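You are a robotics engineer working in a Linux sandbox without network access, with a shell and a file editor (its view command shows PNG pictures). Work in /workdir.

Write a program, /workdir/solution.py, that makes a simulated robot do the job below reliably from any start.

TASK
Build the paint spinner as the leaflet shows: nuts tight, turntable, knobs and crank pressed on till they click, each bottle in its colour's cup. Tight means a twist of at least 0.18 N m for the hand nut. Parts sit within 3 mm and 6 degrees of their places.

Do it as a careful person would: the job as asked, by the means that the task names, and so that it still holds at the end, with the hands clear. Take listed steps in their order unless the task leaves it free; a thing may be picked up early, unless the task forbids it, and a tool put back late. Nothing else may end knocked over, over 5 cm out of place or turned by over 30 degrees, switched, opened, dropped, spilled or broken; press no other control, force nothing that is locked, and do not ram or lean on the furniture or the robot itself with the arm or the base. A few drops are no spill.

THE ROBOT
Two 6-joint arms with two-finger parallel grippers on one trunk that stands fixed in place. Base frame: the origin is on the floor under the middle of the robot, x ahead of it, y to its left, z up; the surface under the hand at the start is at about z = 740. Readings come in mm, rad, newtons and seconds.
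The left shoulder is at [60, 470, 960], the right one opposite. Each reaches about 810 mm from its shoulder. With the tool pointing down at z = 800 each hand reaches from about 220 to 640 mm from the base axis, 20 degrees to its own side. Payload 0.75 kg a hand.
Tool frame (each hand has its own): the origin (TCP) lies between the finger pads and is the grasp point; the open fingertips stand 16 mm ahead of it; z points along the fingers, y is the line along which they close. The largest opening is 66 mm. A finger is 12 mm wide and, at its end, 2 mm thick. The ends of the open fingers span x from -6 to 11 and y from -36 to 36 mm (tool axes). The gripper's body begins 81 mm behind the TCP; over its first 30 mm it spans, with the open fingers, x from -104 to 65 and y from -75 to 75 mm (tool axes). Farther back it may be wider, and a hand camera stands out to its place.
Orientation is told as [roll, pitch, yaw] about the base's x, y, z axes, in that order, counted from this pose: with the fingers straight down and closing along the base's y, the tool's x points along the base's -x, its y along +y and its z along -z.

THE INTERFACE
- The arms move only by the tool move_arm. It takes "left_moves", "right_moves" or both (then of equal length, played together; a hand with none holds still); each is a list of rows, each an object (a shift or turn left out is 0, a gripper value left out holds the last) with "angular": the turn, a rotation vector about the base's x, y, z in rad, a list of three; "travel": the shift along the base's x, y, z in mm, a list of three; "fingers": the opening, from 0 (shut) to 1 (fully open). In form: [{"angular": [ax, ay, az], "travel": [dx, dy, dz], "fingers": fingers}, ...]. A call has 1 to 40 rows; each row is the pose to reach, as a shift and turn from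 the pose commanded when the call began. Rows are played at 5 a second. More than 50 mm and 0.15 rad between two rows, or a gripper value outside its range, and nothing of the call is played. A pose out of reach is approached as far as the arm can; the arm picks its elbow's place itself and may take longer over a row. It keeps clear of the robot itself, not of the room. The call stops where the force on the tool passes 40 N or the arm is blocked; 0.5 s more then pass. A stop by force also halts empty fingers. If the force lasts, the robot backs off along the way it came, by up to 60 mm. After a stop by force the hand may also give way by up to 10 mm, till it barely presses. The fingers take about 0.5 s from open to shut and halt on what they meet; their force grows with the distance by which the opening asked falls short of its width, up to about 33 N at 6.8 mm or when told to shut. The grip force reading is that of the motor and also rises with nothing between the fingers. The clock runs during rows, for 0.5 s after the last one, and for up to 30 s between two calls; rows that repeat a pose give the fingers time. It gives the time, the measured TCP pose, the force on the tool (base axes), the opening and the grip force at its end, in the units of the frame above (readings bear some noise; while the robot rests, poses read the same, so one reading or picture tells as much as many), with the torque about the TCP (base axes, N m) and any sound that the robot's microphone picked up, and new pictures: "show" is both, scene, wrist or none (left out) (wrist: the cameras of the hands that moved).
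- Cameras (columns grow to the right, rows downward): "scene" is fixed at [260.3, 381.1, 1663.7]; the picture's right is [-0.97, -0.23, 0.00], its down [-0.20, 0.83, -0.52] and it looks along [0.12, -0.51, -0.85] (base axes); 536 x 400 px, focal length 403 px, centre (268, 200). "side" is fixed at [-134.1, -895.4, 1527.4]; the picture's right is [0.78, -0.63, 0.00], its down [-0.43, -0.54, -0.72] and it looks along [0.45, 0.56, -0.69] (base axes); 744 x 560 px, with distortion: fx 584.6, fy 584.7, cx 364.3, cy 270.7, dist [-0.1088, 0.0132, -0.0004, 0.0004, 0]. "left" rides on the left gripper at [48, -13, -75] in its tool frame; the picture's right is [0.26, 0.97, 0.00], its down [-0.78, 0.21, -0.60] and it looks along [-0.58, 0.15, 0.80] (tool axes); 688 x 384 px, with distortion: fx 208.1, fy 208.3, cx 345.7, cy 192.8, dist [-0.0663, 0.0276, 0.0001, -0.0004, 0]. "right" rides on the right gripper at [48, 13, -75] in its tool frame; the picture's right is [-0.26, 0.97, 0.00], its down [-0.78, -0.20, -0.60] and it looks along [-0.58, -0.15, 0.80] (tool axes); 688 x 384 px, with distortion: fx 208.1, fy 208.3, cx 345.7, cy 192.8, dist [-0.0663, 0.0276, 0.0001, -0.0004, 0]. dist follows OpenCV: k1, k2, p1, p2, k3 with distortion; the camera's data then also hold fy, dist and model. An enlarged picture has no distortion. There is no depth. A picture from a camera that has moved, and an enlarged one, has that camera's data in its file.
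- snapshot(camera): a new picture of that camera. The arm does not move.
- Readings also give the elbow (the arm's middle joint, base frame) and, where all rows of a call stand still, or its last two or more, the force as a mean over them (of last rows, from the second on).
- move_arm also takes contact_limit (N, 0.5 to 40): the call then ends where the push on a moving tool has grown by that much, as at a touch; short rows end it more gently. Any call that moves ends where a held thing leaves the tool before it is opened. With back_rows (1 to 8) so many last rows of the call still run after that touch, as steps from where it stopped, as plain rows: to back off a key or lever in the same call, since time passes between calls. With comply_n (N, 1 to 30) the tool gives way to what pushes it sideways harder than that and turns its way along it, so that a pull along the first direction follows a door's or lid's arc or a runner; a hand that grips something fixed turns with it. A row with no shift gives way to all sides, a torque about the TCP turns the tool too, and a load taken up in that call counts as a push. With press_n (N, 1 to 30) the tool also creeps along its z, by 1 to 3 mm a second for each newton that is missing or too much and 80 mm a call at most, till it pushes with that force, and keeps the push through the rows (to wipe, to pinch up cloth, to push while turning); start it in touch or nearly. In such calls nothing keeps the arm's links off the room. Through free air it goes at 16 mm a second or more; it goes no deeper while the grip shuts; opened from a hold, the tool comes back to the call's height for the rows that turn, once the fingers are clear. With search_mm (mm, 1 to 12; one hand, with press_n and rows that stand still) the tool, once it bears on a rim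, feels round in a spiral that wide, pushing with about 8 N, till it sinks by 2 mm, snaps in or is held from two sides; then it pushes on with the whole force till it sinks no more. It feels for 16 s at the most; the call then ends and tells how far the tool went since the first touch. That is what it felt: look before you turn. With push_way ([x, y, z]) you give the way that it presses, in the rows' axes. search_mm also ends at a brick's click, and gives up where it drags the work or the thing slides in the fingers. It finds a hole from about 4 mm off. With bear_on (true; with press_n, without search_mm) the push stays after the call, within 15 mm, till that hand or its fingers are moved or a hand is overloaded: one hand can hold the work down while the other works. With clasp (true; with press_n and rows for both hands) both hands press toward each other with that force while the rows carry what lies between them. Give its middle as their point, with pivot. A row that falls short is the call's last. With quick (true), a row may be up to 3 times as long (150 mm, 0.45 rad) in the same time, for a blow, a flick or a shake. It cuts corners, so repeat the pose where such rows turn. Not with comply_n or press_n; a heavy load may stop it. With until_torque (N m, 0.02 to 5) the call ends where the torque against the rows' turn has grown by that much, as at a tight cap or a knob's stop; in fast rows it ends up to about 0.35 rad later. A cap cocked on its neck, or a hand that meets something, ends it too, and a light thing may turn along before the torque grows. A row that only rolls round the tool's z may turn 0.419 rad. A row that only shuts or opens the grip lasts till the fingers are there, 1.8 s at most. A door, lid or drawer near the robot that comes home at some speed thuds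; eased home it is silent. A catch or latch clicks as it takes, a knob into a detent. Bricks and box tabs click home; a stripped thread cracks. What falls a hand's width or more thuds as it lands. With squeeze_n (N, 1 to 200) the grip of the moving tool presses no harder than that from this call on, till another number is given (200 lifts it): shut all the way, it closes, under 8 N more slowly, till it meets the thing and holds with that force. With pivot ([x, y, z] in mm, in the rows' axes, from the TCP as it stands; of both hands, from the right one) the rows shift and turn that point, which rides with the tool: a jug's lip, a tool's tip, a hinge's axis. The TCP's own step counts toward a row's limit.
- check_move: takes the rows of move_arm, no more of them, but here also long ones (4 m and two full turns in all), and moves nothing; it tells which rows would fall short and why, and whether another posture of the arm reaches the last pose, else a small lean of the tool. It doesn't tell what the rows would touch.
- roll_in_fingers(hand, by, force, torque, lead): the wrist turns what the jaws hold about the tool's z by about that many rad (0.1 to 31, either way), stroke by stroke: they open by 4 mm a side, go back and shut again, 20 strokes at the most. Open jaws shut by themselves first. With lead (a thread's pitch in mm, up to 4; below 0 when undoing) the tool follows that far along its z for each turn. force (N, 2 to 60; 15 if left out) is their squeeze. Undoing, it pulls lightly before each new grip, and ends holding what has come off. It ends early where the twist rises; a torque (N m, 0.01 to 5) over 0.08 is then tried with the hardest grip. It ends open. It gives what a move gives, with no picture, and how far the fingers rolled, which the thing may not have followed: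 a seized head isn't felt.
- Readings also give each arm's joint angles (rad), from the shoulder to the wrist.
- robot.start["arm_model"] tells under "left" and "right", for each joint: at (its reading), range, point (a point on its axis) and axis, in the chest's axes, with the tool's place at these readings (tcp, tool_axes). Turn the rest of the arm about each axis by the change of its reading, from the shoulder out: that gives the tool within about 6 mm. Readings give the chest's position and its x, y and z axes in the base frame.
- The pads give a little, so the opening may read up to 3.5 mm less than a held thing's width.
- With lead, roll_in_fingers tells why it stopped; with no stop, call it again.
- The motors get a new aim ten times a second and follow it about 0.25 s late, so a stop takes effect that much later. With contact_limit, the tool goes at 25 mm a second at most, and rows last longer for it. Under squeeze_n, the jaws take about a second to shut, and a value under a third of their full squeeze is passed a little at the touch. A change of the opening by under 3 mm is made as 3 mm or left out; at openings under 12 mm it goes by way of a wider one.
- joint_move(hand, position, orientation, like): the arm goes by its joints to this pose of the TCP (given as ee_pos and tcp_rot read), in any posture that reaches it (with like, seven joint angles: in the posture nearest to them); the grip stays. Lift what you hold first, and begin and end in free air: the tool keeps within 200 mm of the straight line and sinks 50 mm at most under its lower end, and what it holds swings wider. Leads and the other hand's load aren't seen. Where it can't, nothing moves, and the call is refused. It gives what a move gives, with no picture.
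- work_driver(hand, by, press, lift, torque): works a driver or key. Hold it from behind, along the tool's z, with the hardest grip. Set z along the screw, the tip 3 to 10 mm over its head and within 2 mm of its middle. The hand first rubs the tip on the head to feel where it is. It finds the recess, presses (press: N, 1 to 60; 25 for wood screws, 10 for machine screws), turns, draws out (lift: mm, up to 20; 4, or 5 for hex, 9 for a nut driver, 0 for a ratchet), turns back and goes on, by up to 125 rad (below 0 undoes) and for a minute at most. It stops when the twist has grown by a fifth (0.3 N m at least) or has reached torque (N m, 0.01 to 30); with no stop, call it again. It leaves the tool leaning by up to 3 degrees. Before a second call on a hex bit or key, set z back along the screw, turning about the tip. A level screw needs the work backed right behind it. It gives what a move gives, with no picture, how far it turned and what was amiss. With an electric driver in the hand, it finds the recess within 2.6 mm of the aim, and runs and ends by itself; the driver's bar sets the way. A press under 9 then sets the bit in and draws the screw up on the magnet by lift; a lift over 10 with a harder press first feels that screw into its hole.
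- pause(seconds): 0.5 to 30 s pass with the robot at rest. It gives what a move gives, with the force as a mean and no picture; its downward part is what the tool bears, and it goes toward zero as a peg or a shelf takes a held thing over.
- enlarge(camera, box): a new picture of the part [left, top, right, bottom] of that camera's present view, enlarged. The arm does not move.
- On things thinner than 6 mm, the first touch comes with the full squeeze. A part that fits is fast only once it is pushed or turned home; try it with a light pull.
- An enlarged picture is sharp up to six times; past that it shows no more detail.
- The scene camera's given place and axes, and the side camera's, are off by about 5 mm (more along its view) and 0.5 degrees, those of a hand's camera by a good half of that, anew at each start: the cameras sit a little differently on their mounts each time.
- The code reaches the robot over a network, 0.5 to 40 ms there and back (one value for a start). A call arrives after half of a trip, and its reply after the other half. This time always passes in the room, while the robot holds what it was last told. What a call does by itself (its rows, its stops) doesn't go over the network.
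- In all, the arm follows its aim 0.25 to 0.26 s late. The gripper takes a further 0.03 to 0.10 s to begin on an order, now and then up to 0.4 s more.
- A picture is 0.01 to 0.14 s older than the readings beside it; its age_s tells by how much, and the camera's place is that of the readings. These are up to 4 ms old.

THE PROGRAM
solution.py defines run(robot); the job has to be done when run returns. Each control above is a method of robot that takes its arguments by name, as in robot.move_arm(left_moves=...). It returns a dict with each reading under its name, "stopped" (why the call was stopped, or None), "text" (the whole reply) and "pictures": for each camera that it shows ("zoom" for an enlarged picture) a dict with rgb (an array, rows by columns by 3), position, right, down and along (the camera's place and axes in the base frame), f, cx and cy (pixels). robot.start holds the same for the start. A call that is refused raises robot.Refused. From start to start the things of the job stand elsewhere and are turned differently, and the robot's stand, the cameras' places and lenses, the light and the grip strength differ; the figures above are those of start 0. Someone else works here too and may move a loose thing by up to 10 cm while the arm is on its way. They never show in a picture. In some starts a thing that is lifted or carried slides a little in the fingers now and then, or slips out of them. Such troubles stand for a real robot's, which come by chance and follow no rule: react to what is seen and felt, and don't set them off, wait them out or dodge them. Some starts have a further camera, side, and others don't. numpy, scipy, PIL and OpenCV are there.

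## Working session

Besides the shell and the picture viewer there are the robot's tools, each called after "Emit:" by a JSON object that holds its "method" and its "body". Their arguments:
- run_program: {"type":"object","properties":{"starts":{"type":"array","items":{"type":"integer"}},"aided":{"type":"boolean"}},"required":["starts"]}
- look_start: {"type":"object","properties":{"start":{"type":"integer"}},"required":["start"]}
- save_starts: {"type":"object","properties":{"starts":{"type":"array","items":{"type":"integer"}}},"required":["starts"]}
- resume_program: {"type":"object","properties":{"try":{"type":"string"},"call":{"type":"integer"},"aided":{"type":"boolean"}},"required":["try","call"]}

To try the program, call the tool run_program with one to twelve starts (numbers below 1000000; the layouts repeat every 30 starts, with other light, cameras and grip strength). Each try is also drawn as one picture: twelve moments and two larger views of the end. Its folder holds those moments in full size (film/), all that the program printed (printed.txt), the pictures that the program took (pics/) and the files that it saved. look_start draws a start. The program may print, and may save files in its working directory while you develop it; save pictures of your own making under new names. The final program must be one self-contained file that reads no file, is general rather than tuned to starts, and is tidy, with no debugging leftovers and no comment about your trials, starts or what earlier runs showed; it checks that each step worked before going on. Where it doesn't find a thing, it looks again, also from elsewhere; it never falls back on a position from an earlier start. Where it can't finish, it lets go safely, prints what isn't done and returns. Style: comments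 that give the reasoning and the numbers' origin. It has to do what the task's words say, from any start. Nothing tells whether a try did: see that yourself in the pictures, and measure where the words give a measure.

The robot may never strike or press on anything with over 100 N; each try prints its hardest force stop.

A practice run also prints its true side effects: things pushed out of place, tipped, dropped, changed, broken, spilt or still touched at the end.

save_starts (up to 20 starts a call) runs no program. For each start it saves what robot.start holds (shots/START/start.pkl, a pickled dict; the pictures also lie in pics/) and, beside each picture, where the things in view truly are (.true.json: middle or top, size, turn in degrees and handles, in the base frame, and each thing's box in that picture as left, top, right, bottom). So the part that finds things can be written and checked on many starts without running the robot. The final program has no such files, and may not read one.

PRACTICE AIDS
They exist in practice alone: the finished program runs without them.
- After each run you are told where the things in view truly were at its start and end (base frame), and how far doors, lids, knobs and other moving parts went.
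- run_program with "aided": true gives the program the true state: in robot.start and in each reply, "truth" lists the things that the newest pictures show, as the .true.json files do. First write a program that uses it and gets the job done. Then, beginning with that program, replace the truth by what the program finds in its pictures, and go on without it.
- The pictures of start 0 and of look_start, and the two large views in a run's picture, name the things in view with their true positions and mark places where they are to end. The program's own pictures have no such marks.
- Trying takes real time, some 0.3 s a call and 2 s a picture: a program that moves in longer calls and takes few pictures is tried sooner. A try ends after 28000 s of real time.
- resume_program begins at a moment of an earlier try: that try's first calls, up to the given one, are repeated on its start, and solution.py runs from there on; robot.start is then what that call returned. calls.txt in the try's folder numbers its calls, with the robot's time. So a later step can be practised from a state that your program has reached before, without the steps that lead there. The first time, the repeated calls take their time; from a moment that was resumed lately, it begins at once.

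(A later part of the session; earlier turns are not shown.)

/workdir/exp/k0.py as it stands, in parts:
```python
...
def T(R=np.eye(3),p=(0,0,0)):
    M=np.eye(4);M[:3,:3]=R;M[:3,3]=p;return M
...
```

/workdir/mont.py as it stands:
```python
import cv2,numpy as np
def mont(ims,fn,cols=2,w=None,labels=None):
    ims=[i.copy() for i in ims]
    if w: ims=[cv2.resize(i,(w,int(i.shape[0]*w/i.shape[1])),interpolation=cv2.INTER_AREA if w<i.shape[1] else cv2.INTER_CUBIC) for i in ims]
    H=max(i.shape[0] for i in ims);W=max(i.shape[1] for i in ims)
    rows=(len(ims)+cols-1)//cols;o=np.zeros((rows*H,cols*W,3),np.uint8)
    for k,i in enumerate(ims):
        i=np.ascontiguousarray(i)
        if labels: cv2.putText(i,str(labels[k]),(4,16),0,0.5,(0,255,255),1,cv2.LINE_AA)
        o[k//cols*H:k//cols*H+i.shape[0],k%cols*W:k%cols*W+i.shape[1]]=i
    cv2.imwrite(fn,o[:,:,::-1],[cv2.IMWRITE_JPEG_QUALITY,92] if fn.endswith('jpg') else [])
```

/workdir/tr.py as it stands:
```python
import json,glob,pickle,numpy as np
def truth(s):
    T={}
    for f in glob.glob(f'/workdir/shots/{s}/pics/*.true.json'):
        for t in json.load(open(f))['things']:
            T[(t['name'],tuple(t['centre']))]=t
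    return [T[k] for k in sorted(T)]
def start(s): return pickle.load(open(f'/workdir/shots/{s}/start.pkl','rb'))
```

View /workdir/v/p1.jpg

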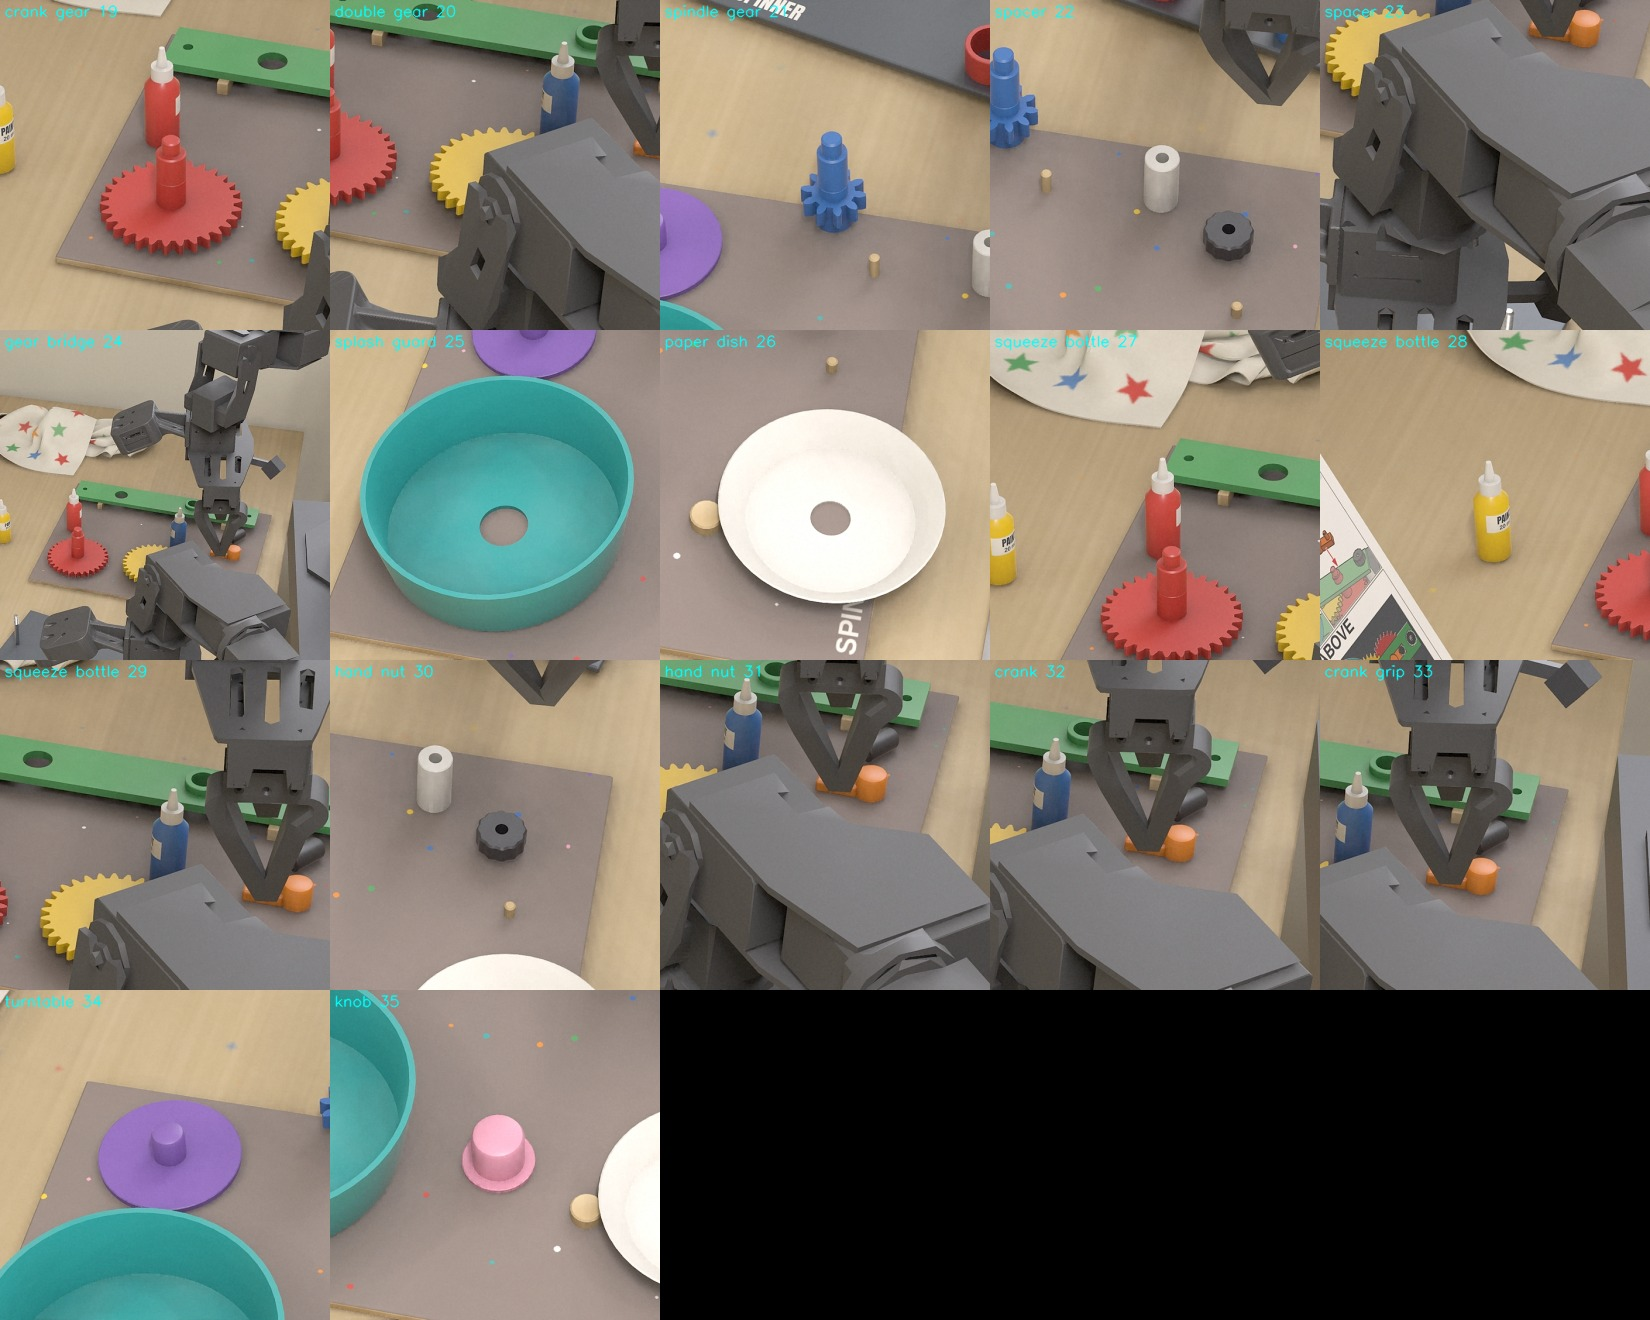

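View /workdir/v/p11.jpg

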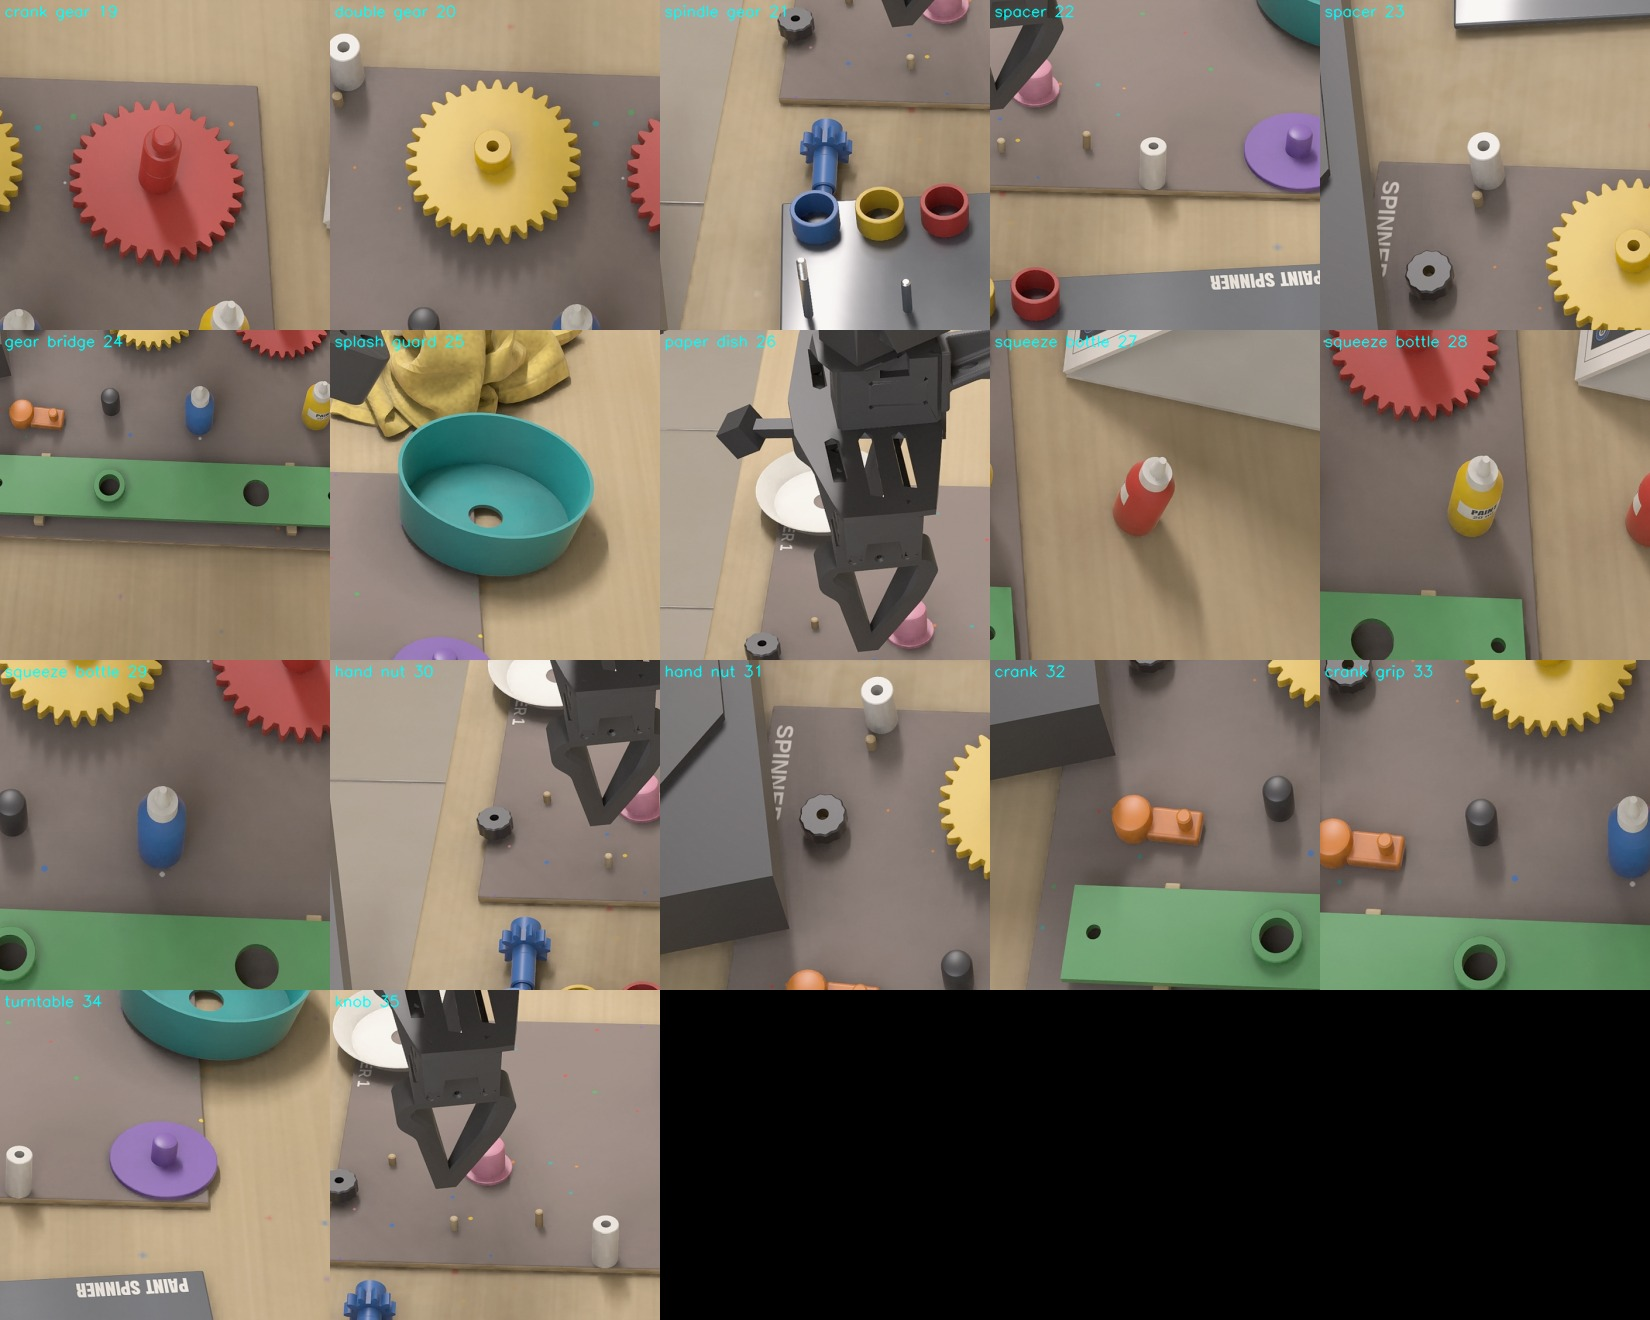

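```bash
cd /workdir
python3 - <<'E'
import numpy as np,cv2,json
j=json.load(open('runs/003_start0/pics/011_zoom.json'));print(j)
K=np.array([[j['f'],0,j['cx']],[0,j['f'],j['cy']],[0,0,1]])
obj=np.array([[-155,85,0],[155,85,0],[155,-85,0],[-155,-85,0.]]);im=np.array([(45,213),(584,137),(692,343),(97,438.)])
ok,r,t=cv2.solvePnP(obj,im,K,None);R=cv2.Rodrigues(r)[0];C=-R.T@t.ravel()
print(cv2.projectPoints(obj,r,t,K,None)[0].reshape(-1,2)-im)
def bp(uv,z):
    d=R.T@np.linalg.solve(K,[*uv,1]);return (C+d*(z-C[2])/d[2]).round(1)
for uv in[(98,301),(271,274),(381,258),(490,242),(599,226),(483,344),(561,331),(638,318)]:print(bp(uv,0))
for uv in[(271,236),(383,219),(493,203)]:print([bp(uv,z)[:2].tolist() for z in(24,26,28)])
for uv in[(483,317),(561,304),(641,292)]:print([bp(uv,z)[:2].tolist() for z in(14,16,18)])
for uv in[(95,225),(610,152)]:print([bp(uv,z)[:2].tolist() for z in(55,57,59)])
E
```

```text
{'position': [-134.1, -895.4, 1527.4], 'right': [0.7801, -0.6257, 0.0], 'down': [-0.433, -0.5398, -0.7219], 'along': [0.4517, 0.5631, -0.692], 'f': 2162.7, 'cx': 238.5, 'cy': 284.6, 'age_s': 0.092}
[[-0.01707866  0.22849583]
 [-0.04736251 -0.23587326]
 [ 0.04423988  0.23503669]
 [ 0.01390532 -0.22649639]]
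[-138.3   10.5    0. ]
[-45.   11.5   0. ]
[15.4 11.2  0. ]
[76.3 11.   0. ]
[138.1  10.9   0. ]
[ 49.7 -62.8  -0. ]
[ 92.  -62.2   0. ]
[134.2 -61.5   0. ]
[[-44.4, 15.0], [-45.0, 12.9], [-45.5, 10.8]]
[[16.5, 15.5], [15.8, 13.4], [15.2, 11.3]]
[[77.3, 15.5], [76.4, 13.4], [75.6, 11.2]]
[[50.3, -57.2], [49.5, -59.1], [48.8, -61.1]]
[[92.3, -56.5], [91.5, -58.5], [90.6, -60.4]]
[[135.7, -56.8], [134.7, -58.7], [133.7, -60.6]]
[[-137.7, 8.8], [-138.0, 6.6], [-138.3, 4.3]]
[[136.5, 8.2], [135.5, 6.0], [134.4, 3.7]]
```

```bash
cd /workdir; cat > src/a_geom.py <<'E'
import numpy as np
import cv2
from scipy.spatial.transform import Rotation


# ---------------------------------------------------------------------------------------------
# Poses are 4 x 4 matrices in mm. A twist is (turn in rad, shift in mm).
# ---------------------------------------------------------------------------------------------

UPWARD = np.array([0.0, 0.0, 1.0])


def rx(a):
    c, s = np.cos(a), np.sin(a)
    return np.array([[1, 0, 0], [0, c, -s], [0, s, c]])


def ry(a):
    c, s = np.cos(a), np.sin(a)
    return np.array([[c, 0, s], [0, 1, 0], [-s, 0, c]])


def rz(a):
    c, s = np.cos(a), np.sin(a)
    return np.array([[c, -s, 0], [s, c, 0], [0, 0, 1]])


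def rot(vector):
    return cv2.Rodrigues(np.array(vector, float))[0]


def rotvec(R):
    return Rotation.from_matrix(R[:3, :3]).as_rotvec()


def pose(R=None, p=(0, 0, 0)):
    M = np.eye(4)
    if R is not None:
        M[:3, :3] = R
    M[:3, 3] = p
    return M


def shift(x=0.0, y=0.0, z=0.0):
    return pose(None, (x, y, z))


def inv(M):
    return pose(M[:3, :3].T, -M[:3, :3].T @ M[:3, 3])


def apply(M, X):
    return np.asarray(X) @ M[:3, :3].T + M[:3, 3]


def from_twist(d):
    return pose(rot(d[:3]), d[3:])


def to_twist(M):
    return np.r_[rotvec(M), M[:3, 3]]


def adjoint(M):
    """Turns a small twist given in the frame M into the same motion in the parent frame."""
    R, (x, y, z) = M[:3, :3], M[:3, 3]
    A = np.zeros((6, 6))
    A[:3, :3] = A[3:, 3:] = R
    A[3:, :3] = np.array([[0, -z, y], [z, 0, -x], [-y, x, 0]]) @ R
    return A


def unit(v):
    v = np.asarray(v, float)
    return v / np.maximum(np.linalg.norm(v, axis=-1, keepdims=True), 1e-12)


def wrap(a, period=2 * np.pi):
    return (a + period / 2) % period - period / 2


def heading(v):
    return np.arctan2(v[1], v[0])


def swing(a, b):
    """The smallest turn that takes the direction a to b."""
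    axis = np.cross(a, b)
    return rot(unit(axis) * np.arctan2(np.linalg.norm(axis), np.dot(a, b)))


def tilt_of(M):
    return np.arccos(np.clip(M[2, 2], -1, 1))
E
cat > src/b_shape.py <<'E'


# ---------------------------------------------------------------------------------------------
# Shapes: turned solids, blocks and toothed discs, with their edges as a camera sees them.
# ---------------------------------------------------------------------------------------------

class Shape:
    def __init__(self):
        self.cones = np.zeros((0, 6))       # x, y, r0, z0, r1, z1: the surfaces that hide things
        self.boxes = np.zeros((0, 6))       # low corner, high corner
        self.lathes, self.lines = [], []

    def lathe(self, profile, colour, at=(0, 0), skip=(), hides=True):
        """A turned solid. The profile's (r, z) points run outward, upward and back inward;
        skip lists the points at which the picture shows no edge."""
        P = np.array(profile, float)
        step = unit(np.diff(P, axis=0))
        self.lathes.append((np.array(at, float), P, np.c_[step[:, 1], -step[:, 0]], colour, set(skip)))
        if hides:
            self.cones = np.r_[self.cones, np.c_[np.tile(at, (len(P) - 1, 1)), P[:-1], P[1:]]]
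        return self

    def prism(self, outline, z0, z1, colour, uprights=True):
        """The edges of a flat part, from its anticlockwise outline."""
        A = np.array(outline, float)
        B = np.roll(A, -1, 0)
        side = np.c_[unit(B - A)[:, ::-1] * (1, -1), np.zeros(len(A))]
        up = np.tile(UPWARD, (len(A), 1))
        level = lambda P, z: np.c_[P, np.full(len(P), z)]
        self.lines.append((level(A, z1), level(B, z1), side, up, colour))
        self.lines.append((level(A, z0), level(B, z0), side, -up, colour))
        if uprights:
            self.lines.append((level(A, z0), level(A, z1), side, np.roll(side, 1, 0), colour))
        return self

    def block(self, low, high, colour):
        (x0, y0, z0), (x1, y1, z1) = low, high
        self.boxes = np.r_[self.boxes, [[*low, *high]]]
        return self.prism([(x0, y0), (x1, y0), (x1, y1), (x0, y1)], z0, z1, colour)

    def teeth(self, count, flank, z0, z1, colour):
        """A toothed disc; flank lists (radius, half width of a tooth) from root to tip."""
        half = [(r, np.arcsin(w / r)) for r, w in flank]
        tooth = [(r, -a) for r, a in half] + half[::-1]
        outline = [(r * np.cos(a + k), r * np.sin(a + k))
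                   for k in np.arange(count) * 2 * np.pi / count for r, a in tooth]
        r = flank[0][0] - 0.2
        self.cones = np.r_[self.cones, [[0, 0, 0, z0, r, z0], [0, 0, r, z0, r, z1], [0, 0, r, z1, 0, z1]]]
        return self.prism(outline, z0, z1, colour, uprights=False)

    def edges(self, eye, spacing):
        """Points on the creases and outlines that face the eye (given in the shape's frame).
        Returns their places, directions, outward normals (zero for a crease) and colours."""
        out = []
        for at, P, N, colour, skip in self.lathes:
            e = eye - np.r_[at, 0]
            for i, (r, z) in enumerate(P):
                if r < 0.5 or i in skip:
                    continue
                na, nb = N[max(i - 1, 0)], N[min(i, len(N) - 1)]
                count = int(np.clip(2 * np.pi * r / spacing, 10, 120))
                a = (np.arange(count) + 0.5) * 2 * np.pi / count
                c, s = np.cos(a), np.sin(a)
                X = np.c_[r * c, r * s, np.full(count, z)]
                Na, Nb = (np.c_[n[0] * c, n[0] * s, np.full(count, n[1])] for n in (na, nb))
                fa, fb = ((e - X) * Na).sum(1) > 0, ((e - X) * Nb).sum(1) > 0
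                keep = (fa | fb) if na @ nb < 0.75 or i in (0, len(P) - 1) else (fa != fb)
                out.append(((X + np.r_[at, 0])[keep], np.c_[-s, c, 0 * c][keep],
                            ((Na + Nb) * (fa != fb)[:, None])[keep], colour))
            for a, b, (nr, nz) in zip(P[:-1], P[1:], N):
                cos = (nr * a[0] + nz * (a[1] - e[2])) / (nr * np.hypot(e[0], e[1]) + 1e-9)
                if nr < 0.05 or abs(cos) >= 1:
                    continue
                count = max(1, int(round(np.linalg.norm(b - a) / spacing)))
                r, z = (a + np.outer((np.arange(count) + 0.5) / count, b - a)).T
                for turn in heading(e) + np.array([-1, 1]) * np.arccos(cos):
                    c, s = np.cos(turn), np.sin(turn)
                    along = unit([(b - a)[0] * c, (b - a)[0] * s, (b - a)[1]])
                    out.append((np.c_[r * c + at[0], r * s + at[1], z], np.tile(along, (count, 1)),
                                np.tile([nr * c, nr * s, nz], (count, 1)), colour))
        for A, B, Na, Nb, colour in self.lines:
            fa, fb = ((eye - A) * Na).sum(1) > 0, ((eye - A) * Nb).sum(1) > 0
            count = np.clip(np.round(np.linalg.norm(B - A, axis=1) / spacing), 1, 45).astype(int) * (fa | fb)
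            k = np.repeat(np.arange(len(A)), count)
            share = (np.arange(len(k)) - np.repeat(np.cumsum(count) - count, count) + 0.5) / count[k]
            out.append((A[k] + (B - A)[k] * share[:, None], unit(B - A)[k],
                        ((Na + Nb) * (fa != fb)[:, None])[k], colour))
        return (*(np.concatenate([o[k] for o in out]) for k in range(3)),
                np.concatenate([np.full(len(o[0]), o[3]) for o in out]))

    def hit(self, eye, rays):
        """The least t at which eye + t * ray meets the shape; inf where it doesn't."""
        best = np.full(len(rays), np.inf)
        dx, dy, dz = (np.where(abs(rays[:, k:k + 1]) < 1e-9, 1e-9, rays[:, k:k + 1]) for k in range(3))
        with np.errstate(all="ignore"):
            x, y, r0, z0, r1, z1 = self.cones.T
            flat = abs(z1 - z0) < 1e-6
            ex, ey = eye[0] - x, eye[1] - y
            if flat.any():
                t = (z0[flat] - eye[2]) / dz
                r = np.hypot(ex[flat] + t * dx, ey[flat] + t * dy)
                good = (t > 0) & ((r - r0[flat]) * (r - r1[flat]) <= 0)
                best = np.where(good, t, np.inf).min(1)
            if (~flat).any():
                ex, ey, r0, z0, r1, z1 = (v[~flat] for v in (ex, ey, r0, z0, r1, z1))
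                k = (r1 - r0) / (z1 - z0)
                r = r0 + k * (eye[2] - z0)
                a = dx * dx + dy * dy - (k * dz) ** 2
                b = ex * dx + ey * dy - r * k * dz
                root = np.sqrt(b * b - a * (ex * ex + ey * ey - r * r))
                for t in ((-b - root) / a, (-b + root) / a):
                    z = eye[2] + t * dz
                    best = np.minimum(best, np.where((t > 0) & ((z - z0) * (z - z1) <= 0), t, np.inf).min(1))
            for box in self.boxes:
                ta, tb = (box[:3] - eye) / np.c_[dx, dy, dz], (box[3:] - eye) / np.c_[dx, dy, dz]
                near, far = np.minimum(ta, tb).max(1), np.maximum(ta, tb).min(1)
                best = np.minimum(best, np.where((near <= far) & (near > 0), near, np.inf))
        return best
E
cat > exp/geo.py <<'E'
import sys;sys.path.insert(0,'/workdir')
exec(open('/workdir/src/a_geom.py').read());exec(open('/workdir/src/b_shape.py').read())
import pickle
from mont import mont
class V:
    def __init__(s,p):
        s.rgb=p['rgb'];s.f=np.array([p['f'],p.get('fy',p['f'])]);s.c=np.array([p['cx'],p['cy']]);s.d=p.get('dist')
        s.pose=pose(np.array([p['right'],p['down'],p['along']]).T,p['position'])
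        u,_,vt=np.linalg.svd(s.pose[:3,:3]);s.pose[:3,:3]=u@vt
        s.img=cv2.GaussianBlur(s.rgb.astype(np.float32),(0,0),0.7)
    def px(s,X):
        xy=X[...,:2]/np.maximum(X[...,2:],1)
        if s.d is not None:
            k1,k2,p1,p2,_=s.d;x,y=xy[...,0],xy[...,1];r2=x*x+y*y;g=1+k1*r2+k2*r2*r2
            xy=np.stack([x*g+2*p1*x*y+p2*(r2+2*x*x),y*g+p1*(r2+2*y*y)+2*p2*x*y],-1)
        return xy*s.f+s.c-0.5
def samples(v,sh,P,sp=5,mask=None):
    eye=inv(P)[:3,3];X,Tn,N,col=sh.edges(eye,sp*max(P[2,3],100)/v.f[0])
    d=X-eye;L=np.linalg.norm(d,axis=1);ok=sh.hit(eye,d/L[:,None])>L-0.6
    Xc=apply(P,X);uv=v.px(Xc);H,W=v.rgb.shape[:2]
    ok&=(Xc[:,2]>20)&(uv[:,0]>3)&(uv[:,1]>3)&(uv[:,0]<W-4)&(uv[:,1]<H-4)
    X,Tn,Xc,uv,N=X[ok],Tn[ok],Xc[ok],uv[ok],N[ok]
    t=unit(v.px(apply(P,X+0.1*Tn))-uv);n=t[:,::-1]*(1,-1)
    if mask is not None:
        ok=~mask[uv[:,1].astype(int),uv[:,0].astype(int)];X,uv,n,N=X[ok],uv[ok],n[ok],N[ok]
    return X,uv,n,N
def measure(v,uv,n,L):
    s=np.arange(-L-1,L+1.1,0.5);m=(uv[:,None]+n[:,None]*s[None,:,None]).astype(np.float32)
    I=cv2.remap(v.img,m[...,0],m[...,1],cv2.INTER_CUBIC,borderMode=cv2.BORDER_REPLICATE)
    g=np.linalg.norm(I[:,2:]-I[:,:-2],axis=2);s=s[1:-1]
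    pk=(g[:,1:-1]>=g[:,2:])&(g[:,1:-1]>g[:,:-2]);sc=pk*np.minimum(g[:,1:-1],25)*np.exp(-0.5*(s[1:-1]/(0.6*L))**2)
    k=sc.argmax(1)+1;i=np.arange(len(uv));a,b,c=g[i,k-1],g[i,k],g[i,k+1]
    return s[k]+0.25*(a-c)/np.minimum(a-2*b+c,-1e-6),np.clip((b-2)/10,0,1)*(sc.max(1)>0)
def jac(v,P,X,n):
    Xc=apply(P,X);G=np.stack([((v.px(Xc+0.01*e)-v.px(Xc))*n).sum(1)/0.01 for e in np.eye(3)],1)@P[:3,:3]
    return np.c_[np.cross(X,G),G]
def fit(v,sh,P,Ls,sig,mask=None):
    P0=P.copy();I0=np.diag(1/np.array(sig,float)**2)
    for L in Ls:
        X,uv,n,_=samples(v,sh,P,mask=mask)
        if len(X)<8:return P,0,9
        r,w0=measure(v,uv,n,L);J=jac(v,P,X,n);d=np.zeros(6);e=to_twist(inv(P0)@P)
        for it in range(5):
            w=w0/(1+((r-J@d)/(0.25*L))**2)**2/(0.3*L)**2
            d=np.linalg.solve(J.T@(J*w[:,None])+I0,J.T@(w*r)-I0@e)
        P=P@from_twist(d);res=r-J@d
    good=(abs(res)<1)&(w0>0.2)
    return P,good.mean(),np.sqrt((res[good]**2).mean()) if good.any() else 9
def draw(v,sh,P,k=1,mask=None,im=None,gam=0.7):
    if im is None: im=cv2.resize(((v.rgb/255.)**gam*255).astype(np.uint8),None,fx=k,fy=k,interpolation=cv2.INTER_CUBIC)
    for u in samples(v,sh,P,4/k,mask)[1]: cv2.circle(im,tuple(np.round(((u+0.5)*k-0.5)*16).astype(int)),10,(0,255,0),-1,cv2.LINE_AA,4)
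    return im
def base_shape(p):
    s=Shape().block((-155,-85,-p['t']),(155,85,0),0)
    for x in(p['xs'],(p['xs']+p['xc'])/2,p['xc']): s.lathe([(p['rp'],0),(p['rp'],p['hp']-2),(p['rp']-1.5,p['hp']),(0,p['hp'])],0,(x,p['y']),skip=(0,1))
    for x in(-p['xp'],p['xp']): s.lathe([(p['rq'],0),(p['rq'],p['hq']-1.5),(p['rq']-1.2,p['hq']),(0,p['hq'])],0,(x,p['y']),skip=(0,1))
    for k in range(3): s.lathe([(p['ro'],0),(p['ro'],p['hc']),(p['ri'],p['hc']),(p['ri'],0)],0,(p['x0']+k*p['dx'],p['yc']),skip=(3,))
    return s
BP=dict(t=6,xs=-45,xc=76,rp=3,hp=27,y=12,xp=138,rq=3,hq=57,ro=16.5,ri=13.5,hc=18,x0=49,dx=42,yc=-61)
def refine(build,p,items,names,rounds=4,L=3,sig=(1,1,1,100,100,100)):
    """items: list of [view,P,mask]; joint refinement of dimensions and poses"""
    for rd in range(rounds):
        sh=build(p);H=np.eye(len(names))/2.**2;g=np.zeros(len(names));back=[]
        alt=[build({**p,k:p[k]+0.01}) for k in names]
        for it in items:
            v,P,mask=it[:3];sg=it[3] if len(it)>3 else sig
            P,fr,rms=fit(v,sh,P,[L,L],sg,mask);it[1]=P
            eye=inv(P)[:3,3];sp=4*max(P[2,3],100)/v.f[0]
            XA=sh.edges(eye,sp)[0];X,uv,n,_=samples(v,sh,P,4,mask)
            from scipy.spatial import cKDTree
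            r,w=measure(v,uv,n,L);w=w/(1+(r/(0.3*L))**2)**2/0.5**2
            D=[]
            for a in alt:
                XB=a.edges(eye,sp)[0];dd,j=cKDTree(XB).query(X);Y=np.where(dd[:,None]<0.05,XB[j],X)
                D.append(((v.px(apply(P,Y))-uv)*n).sum(1)/0.01)
            D=np.array(D).T;J=jac(v,P,X,n)
            A=J.T@(J*w[:,None])+np.diag(1/np.array(sg,float)**2);B=J.T@(D*w[:,None])
            H+=D.T@(D*w[:,None])-B.T@np.linalg.solve(A,B);g+=D.T@(w*r)-B.T@np.linalg.solve(A,J.T@(w*r));back.append((A,B,J.T@(w*r)))
        d=np.linalg.solve(H,g)
        for it,(A,B,c) in zip(items,back): it[1]=it[1]@from_twist(np.linalg.solve(A,c-B@d))
        p={**p,**{k:p[k]+x for k,x in zip(names,d)}}
    sd=np.sqrt(np.diag(np.linalg.inv(H)))
    print(' '.join('%s=%.2f(%.2f)'%(k,p[k],s) for k,s in zip(names,sd)))
    return p
E
cat > exp/g1.py <<'E'
from geo import *
from tr import *
import json
items=[]
for s in(1,11,28):
    b=[t for t in truth(s) if t['name']=='spinner base'][0];W=pose(rz(np.radians(b['yaw'])),b['centre'][:2]+[746])
    for l in pickle.load(open(f'/workdir/runs/006_start{s}/log.pkl','rb')):
        if l['tag']=='spinner base':
            v=V(l['pic']);P,fr,rms=fit(v,base_shape(BP),inv(v.pose)@W,[20,15,10,6,4,3,2],(.01,.01,.01,8,8,8));print(s,l['cam'],fr,rms)
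            if fr>0.55:items.append([v,P,None])
j=json.load(open('/workdir/runs/003_start0/pics/011_zoom.json'));j['rgb']=cv2.imread('/workdir/runs/003_start0/pics/011_zoom.png')[:,:,::-1].copy()
v=V(j);P,fr,rms=fit(v,base_shape(BP),inv(v.pose)@pose(rz(np.radians(-26)),(434,-289,746)),[20,15,10,6,4,3,2],(.01,.01,.01,8,8,8));items.append([v,P,None]);print(fr,rms)
p=refine(base_shape,BP,items,list(BP),6,3)
mont([draw(v,base_shape(p),P,2) for v,P,_ in items[-1:]],'/workdir/v/a.jpg',1)
E
cd exp; python3 g1.py
```

```text
1 scene 0.6274834437086093 0.43924290547598066
1 side 0.5396039603960396 0.42580977378196866
11 scene 0.40148698884758366 0.41623299375191475
11 side 0.5941807044410413 0.37092166225939427
28 scene 0.6672535211267606 0.39692990631389957
28 side 0.6891701828410689 0.4686631472497147
0.6628056628056628 0.4699665494517595
t=3.62(0.08) xs=-44.96(0.04) xc=75.62(0.04) rp=2.88(0.02) hp=27.74(0.08) y=10.66(0.05) xp=137.54(0.03) rq=2.86(0.02) hq=56.63(0.12) ro=15.81(0.02) ri=13.94(0.03) hc=18.83(0.04) x0=48.67(0.04) dx=42.13(0.02) yc=-61.81(0.04)
```

View /workdir/v/a.jpg

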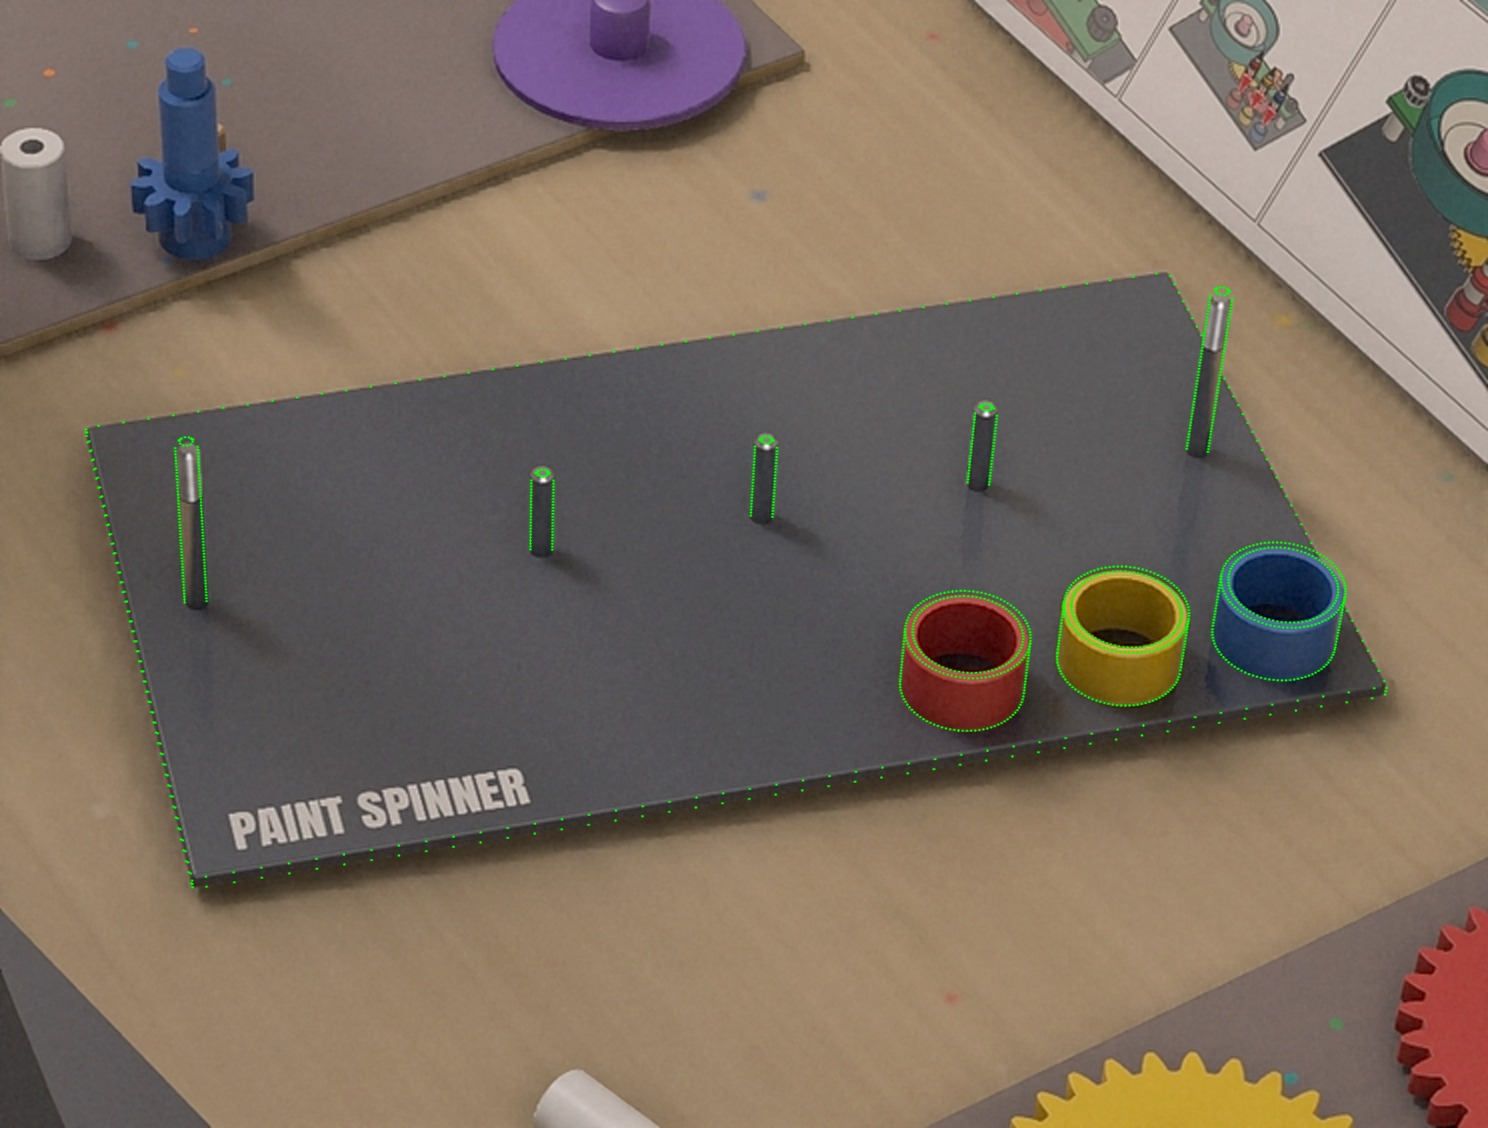

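```bash
cd /workdir/exp; cat > g2.py <<'E'
from geo import *
from tr import *
BP.update(t=5,xs=-45,xc=75.8,y=11,hp=27.5,ro=16,ri=13,hc=18.5,x0=49,yc=-62,xp=138,hq=57)
out={}
rng=np.random.default_rng(0)
for s in(0,1,4,17):
    b=[t for t in truth(s) if t['name']=='spinner base'][0];W=pose(rz(np.radians(b['yaw'])),b['centre'][:2]+[746])
    L=pickle.load(open(f'/workdir/runs/005_start{s}/log.pkl','rb'))
    cal=[l for l in L if l.get('tag')=='cal'];st=np.array([l['pic']['rgb'].astype(float) for l in cal])
    mask=cv2.dilate(cv2.morphologyEx((np.percentile(st[...,0],85,axis=0)<75).astype(np.uint8),cv2.MORPH_OPEN,np.ones((3,3))),np.ones((9,9)))>0
    sh=base_shape(BP);corr=np.eye(4);res=[]
    for l in L:
        if l.get('tag')=='cal':
            v=V(l['pic']);best=None
            for k in range(25):
                d=np.r_[rng.normal(size=3)*0.04,rng.normal(size=3)*4]*(k>0)
                P,fr,rms=fit(v,sh,inv(v.pose@corr@from_twist(d))@W,[16,12,8,5,3,2,2],(.1,.1,.1,25,25,25),mask)
                if best is None or fr>best[1]:best=(P,fr,rms)
                if best[1]>0.62 and k>=1:break
            P,fr,rms=best
            if fr>0.55: corr=inv(v.pose)@W@inv(P)
            l['P']=P;l['fr']=fr;l['mask']=mask
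            e=W@inv(P);print(s,'%.2f %.2f'%(fr,rms),np.degrees(rotvec(inv(v.pose)@e)).round(1),(e[:3,3]-v.pose[:3,3]).round(1)) if s in(0,) else 0
        elif l.get('tag')=='zoom':
            v=V(l['pic']);l['P'],l['fr'],rms=fit(v,sh,P,[4,3,2],(.1,.1,.1,25,25,25))
    print(s,[round(float(l['fr']),2) for l in cal])
    out[s]=(W,L)
pickle.dump(out,open('cal.pkl','wb'))
E
time python3 g2.py
```

```text
0 0.84 0.44 [1.2 0.2 0.8] [-0.3 -3.6 -1.2]
0 0.87 0.43 [0.7 1.1 1.1] [-0.  -2.5 -1.6]
0 0.84 0.41 [1.8 1.7 0.4] [ 0.9 -1.5  0.3]
0 0.91 0.46 [1.6 0.5 0.9] [-0.3 -0.4 -0.1]
0 0.90 0.42 [1.2 2.3 0.5] [ 2.  -2.6 -0.9]
0 0.70 0.48 [ 1.  -1.4  0.7] [-1.9  6.1 -2.2]
0 0.86 0.36 [1.2 1.  1. ] [-2.1 -3.1 -2.4]
0 0.86 0.42 [ 1.5 -1.1 -0.3] [-1.  -0.3 -2. ]
0 0.84 0.40 [ 2.1 -0.1 -0.1] [-0.3  2.7  0.8]
0 0.91 0.42 [ 2.1 -0.3 -0.3] [ 0.1 -0.9 -1.1]
0 0.89 0.40 [2.1 1.  0.1] [0.2 3.5 1.1]
0 0.91 0.38 [1.3 1.4 0.6] [-1.2 -0.7 -0.6]
0 0.90 0.42 [2.1 0.7 0.4] [1.  3.3 1.4]
0 0.93 0.44 [1.5 0.6 0.7] [-0.1 -1.8 -1.1]
0 0.83 0.42 [-0.3  0.8  1.2] [-0.1 -3.7 -3.6]
0 0.82 0.42 [ 2.1  0.8 -0. ] [1.2 0.7 0.7]
0 0.86 0.40 [ 2.  -0.5 -0.6] [ 0.5  0.4 -2. ]
0 0.78 0.47 [-1.   1.5  0.6] [ 2.8 -3.9 -2.4]
0 0.77 0.44 [-0.5 -1.9 -1.6] [ 3.4  5.8 -6.8]
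0 0.87 0.42 [0.7 2.  1.3] [4.3 1.7 1.7]
0 0.84 0.43 [0.6 2.1 0.9] [ 1.9 -2.3 -2.1]
0 0.76 0.47 [ 0.9 -1.9 -1.2] [-2.8  1.7 -1.2]
0 0.86 0.39 [ 1.9 -0.6 -0.8] [ 0.7  3.3 -1.3]
0 0.81 0.45 [-0.1  1.6  1. ] [ 1.4 -1.6 -1.7]
0 0.88 0.44 [2.  0.6 0.4] [0.1 0.9 1.3]
0 0.86 0.43 [1.5 0.6 0.3] [-1.3  3.3 -0.4]
0 [0.84, 0.87, 0.84, 0.91, 0.9, 0.7, 0.86, 0.86, 0.84, 0.91, 0.89, 0.91, 0.9, 0.93, 0.83, 0.82, 0.86, 0.78, 0.77, 0.87, 0.84, 0.76, 0.86, 0.81, 0.88, 0.86]
1 [0.68, 0.75, 0.75, 0.76, 0.81, 0.58, 0.76, 0.79, 0.81, 0.83, 0.81, 0.81, 0.76, 0.78, 0.77, 0.8, 0.82, 0.7, 0.82, 0.66, 0.82, 0.71, 0.81, 0.71, 0.73, 0.78]
4 [0.8, 0.84, 0.91, 0.78, 0.87, 0.74, 0.84, 0.63, 0.92, 0.8, 0.88, 0.87, 0.88, 0.8, 0.77, 0.83, 0.91, 0.82, 0.89, 0.79, 0.49, 0.64, 0.57, 0.89, 0.84, 0.88]
17 [0.79, 0.79, 0.81, 0.78, 0.79, 0.82, 0.83, 0.81, 0.8, 0.81, 0.81, 0.79, 0.8, 0.84, 0.8, 0.52, 0.69, 0.83, 0.45, 0.65, 0.85, 0.8, 0.79, 0.81, 0.67, 0.74]
real	0m14.475s
user	0m13.397s
sys	0m1.228s
```

```bash
cd /workdir/exp; cat > g3.py <<'E'
from geo import *
BP.update(t=5,xs=-45,xc=75.8,y=11,hp=27.5,ro=16,ri=13,hc=18.5,x0=49,yc=-62,xp=138,hq=57)
out=pickle.load(open('cal.pkl','rb'))
z=[];c=[]
for s,(W,L) in out.items():
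    for l in L:
        if l.get('tag')=='zoom': z.append([V(l['pic']),l['P'],None])
        if l.get('tag')=='cal' and l['fr']>0.78: c.append([V(l['pic']),l['P'],l['mask']])
p=refine(base_shape,BP,z,list(BP),5,2)
p2=refine(base_shape,BP,c[::2],list(BP),5,2)
mont([draw(v,base_shape(p),P,2) for v,P,_ in z[1:12:8]],'/workdir/v/a.jpg',1)
E
python3 g3.py
```

```text
t=6.78(0.16) xs=-45.16(0.04) xc=75.40(0.05) rp=2.98(0.02) hp=28.32(0.08) y=10.24(0.03) xp=137.80(0.03) rq=2.98(0.01) hq=56.47(0.13) ro=15.81(0.01) ri=12.62(0.01) hc=17.93(0.05) x0=48.34(0.04) dx=42.18(0.02) yc=-63.05(0.02)
t=4.77(0.20) xs=-45.40(0.07) xc=75.38(0.09) rp=2.97(0.03) hp=28.42(0.13) y=10.27(0.05) xp=137.63(0.06) rq=2.80(0.02) hq=55.62(0.12) ro=15.89(0.02) ri=12.38(0.02) hc=17.65(0.08) x0=48.25(0.06) dx=42.19(0.03) yc=-63.12(0.03)
```

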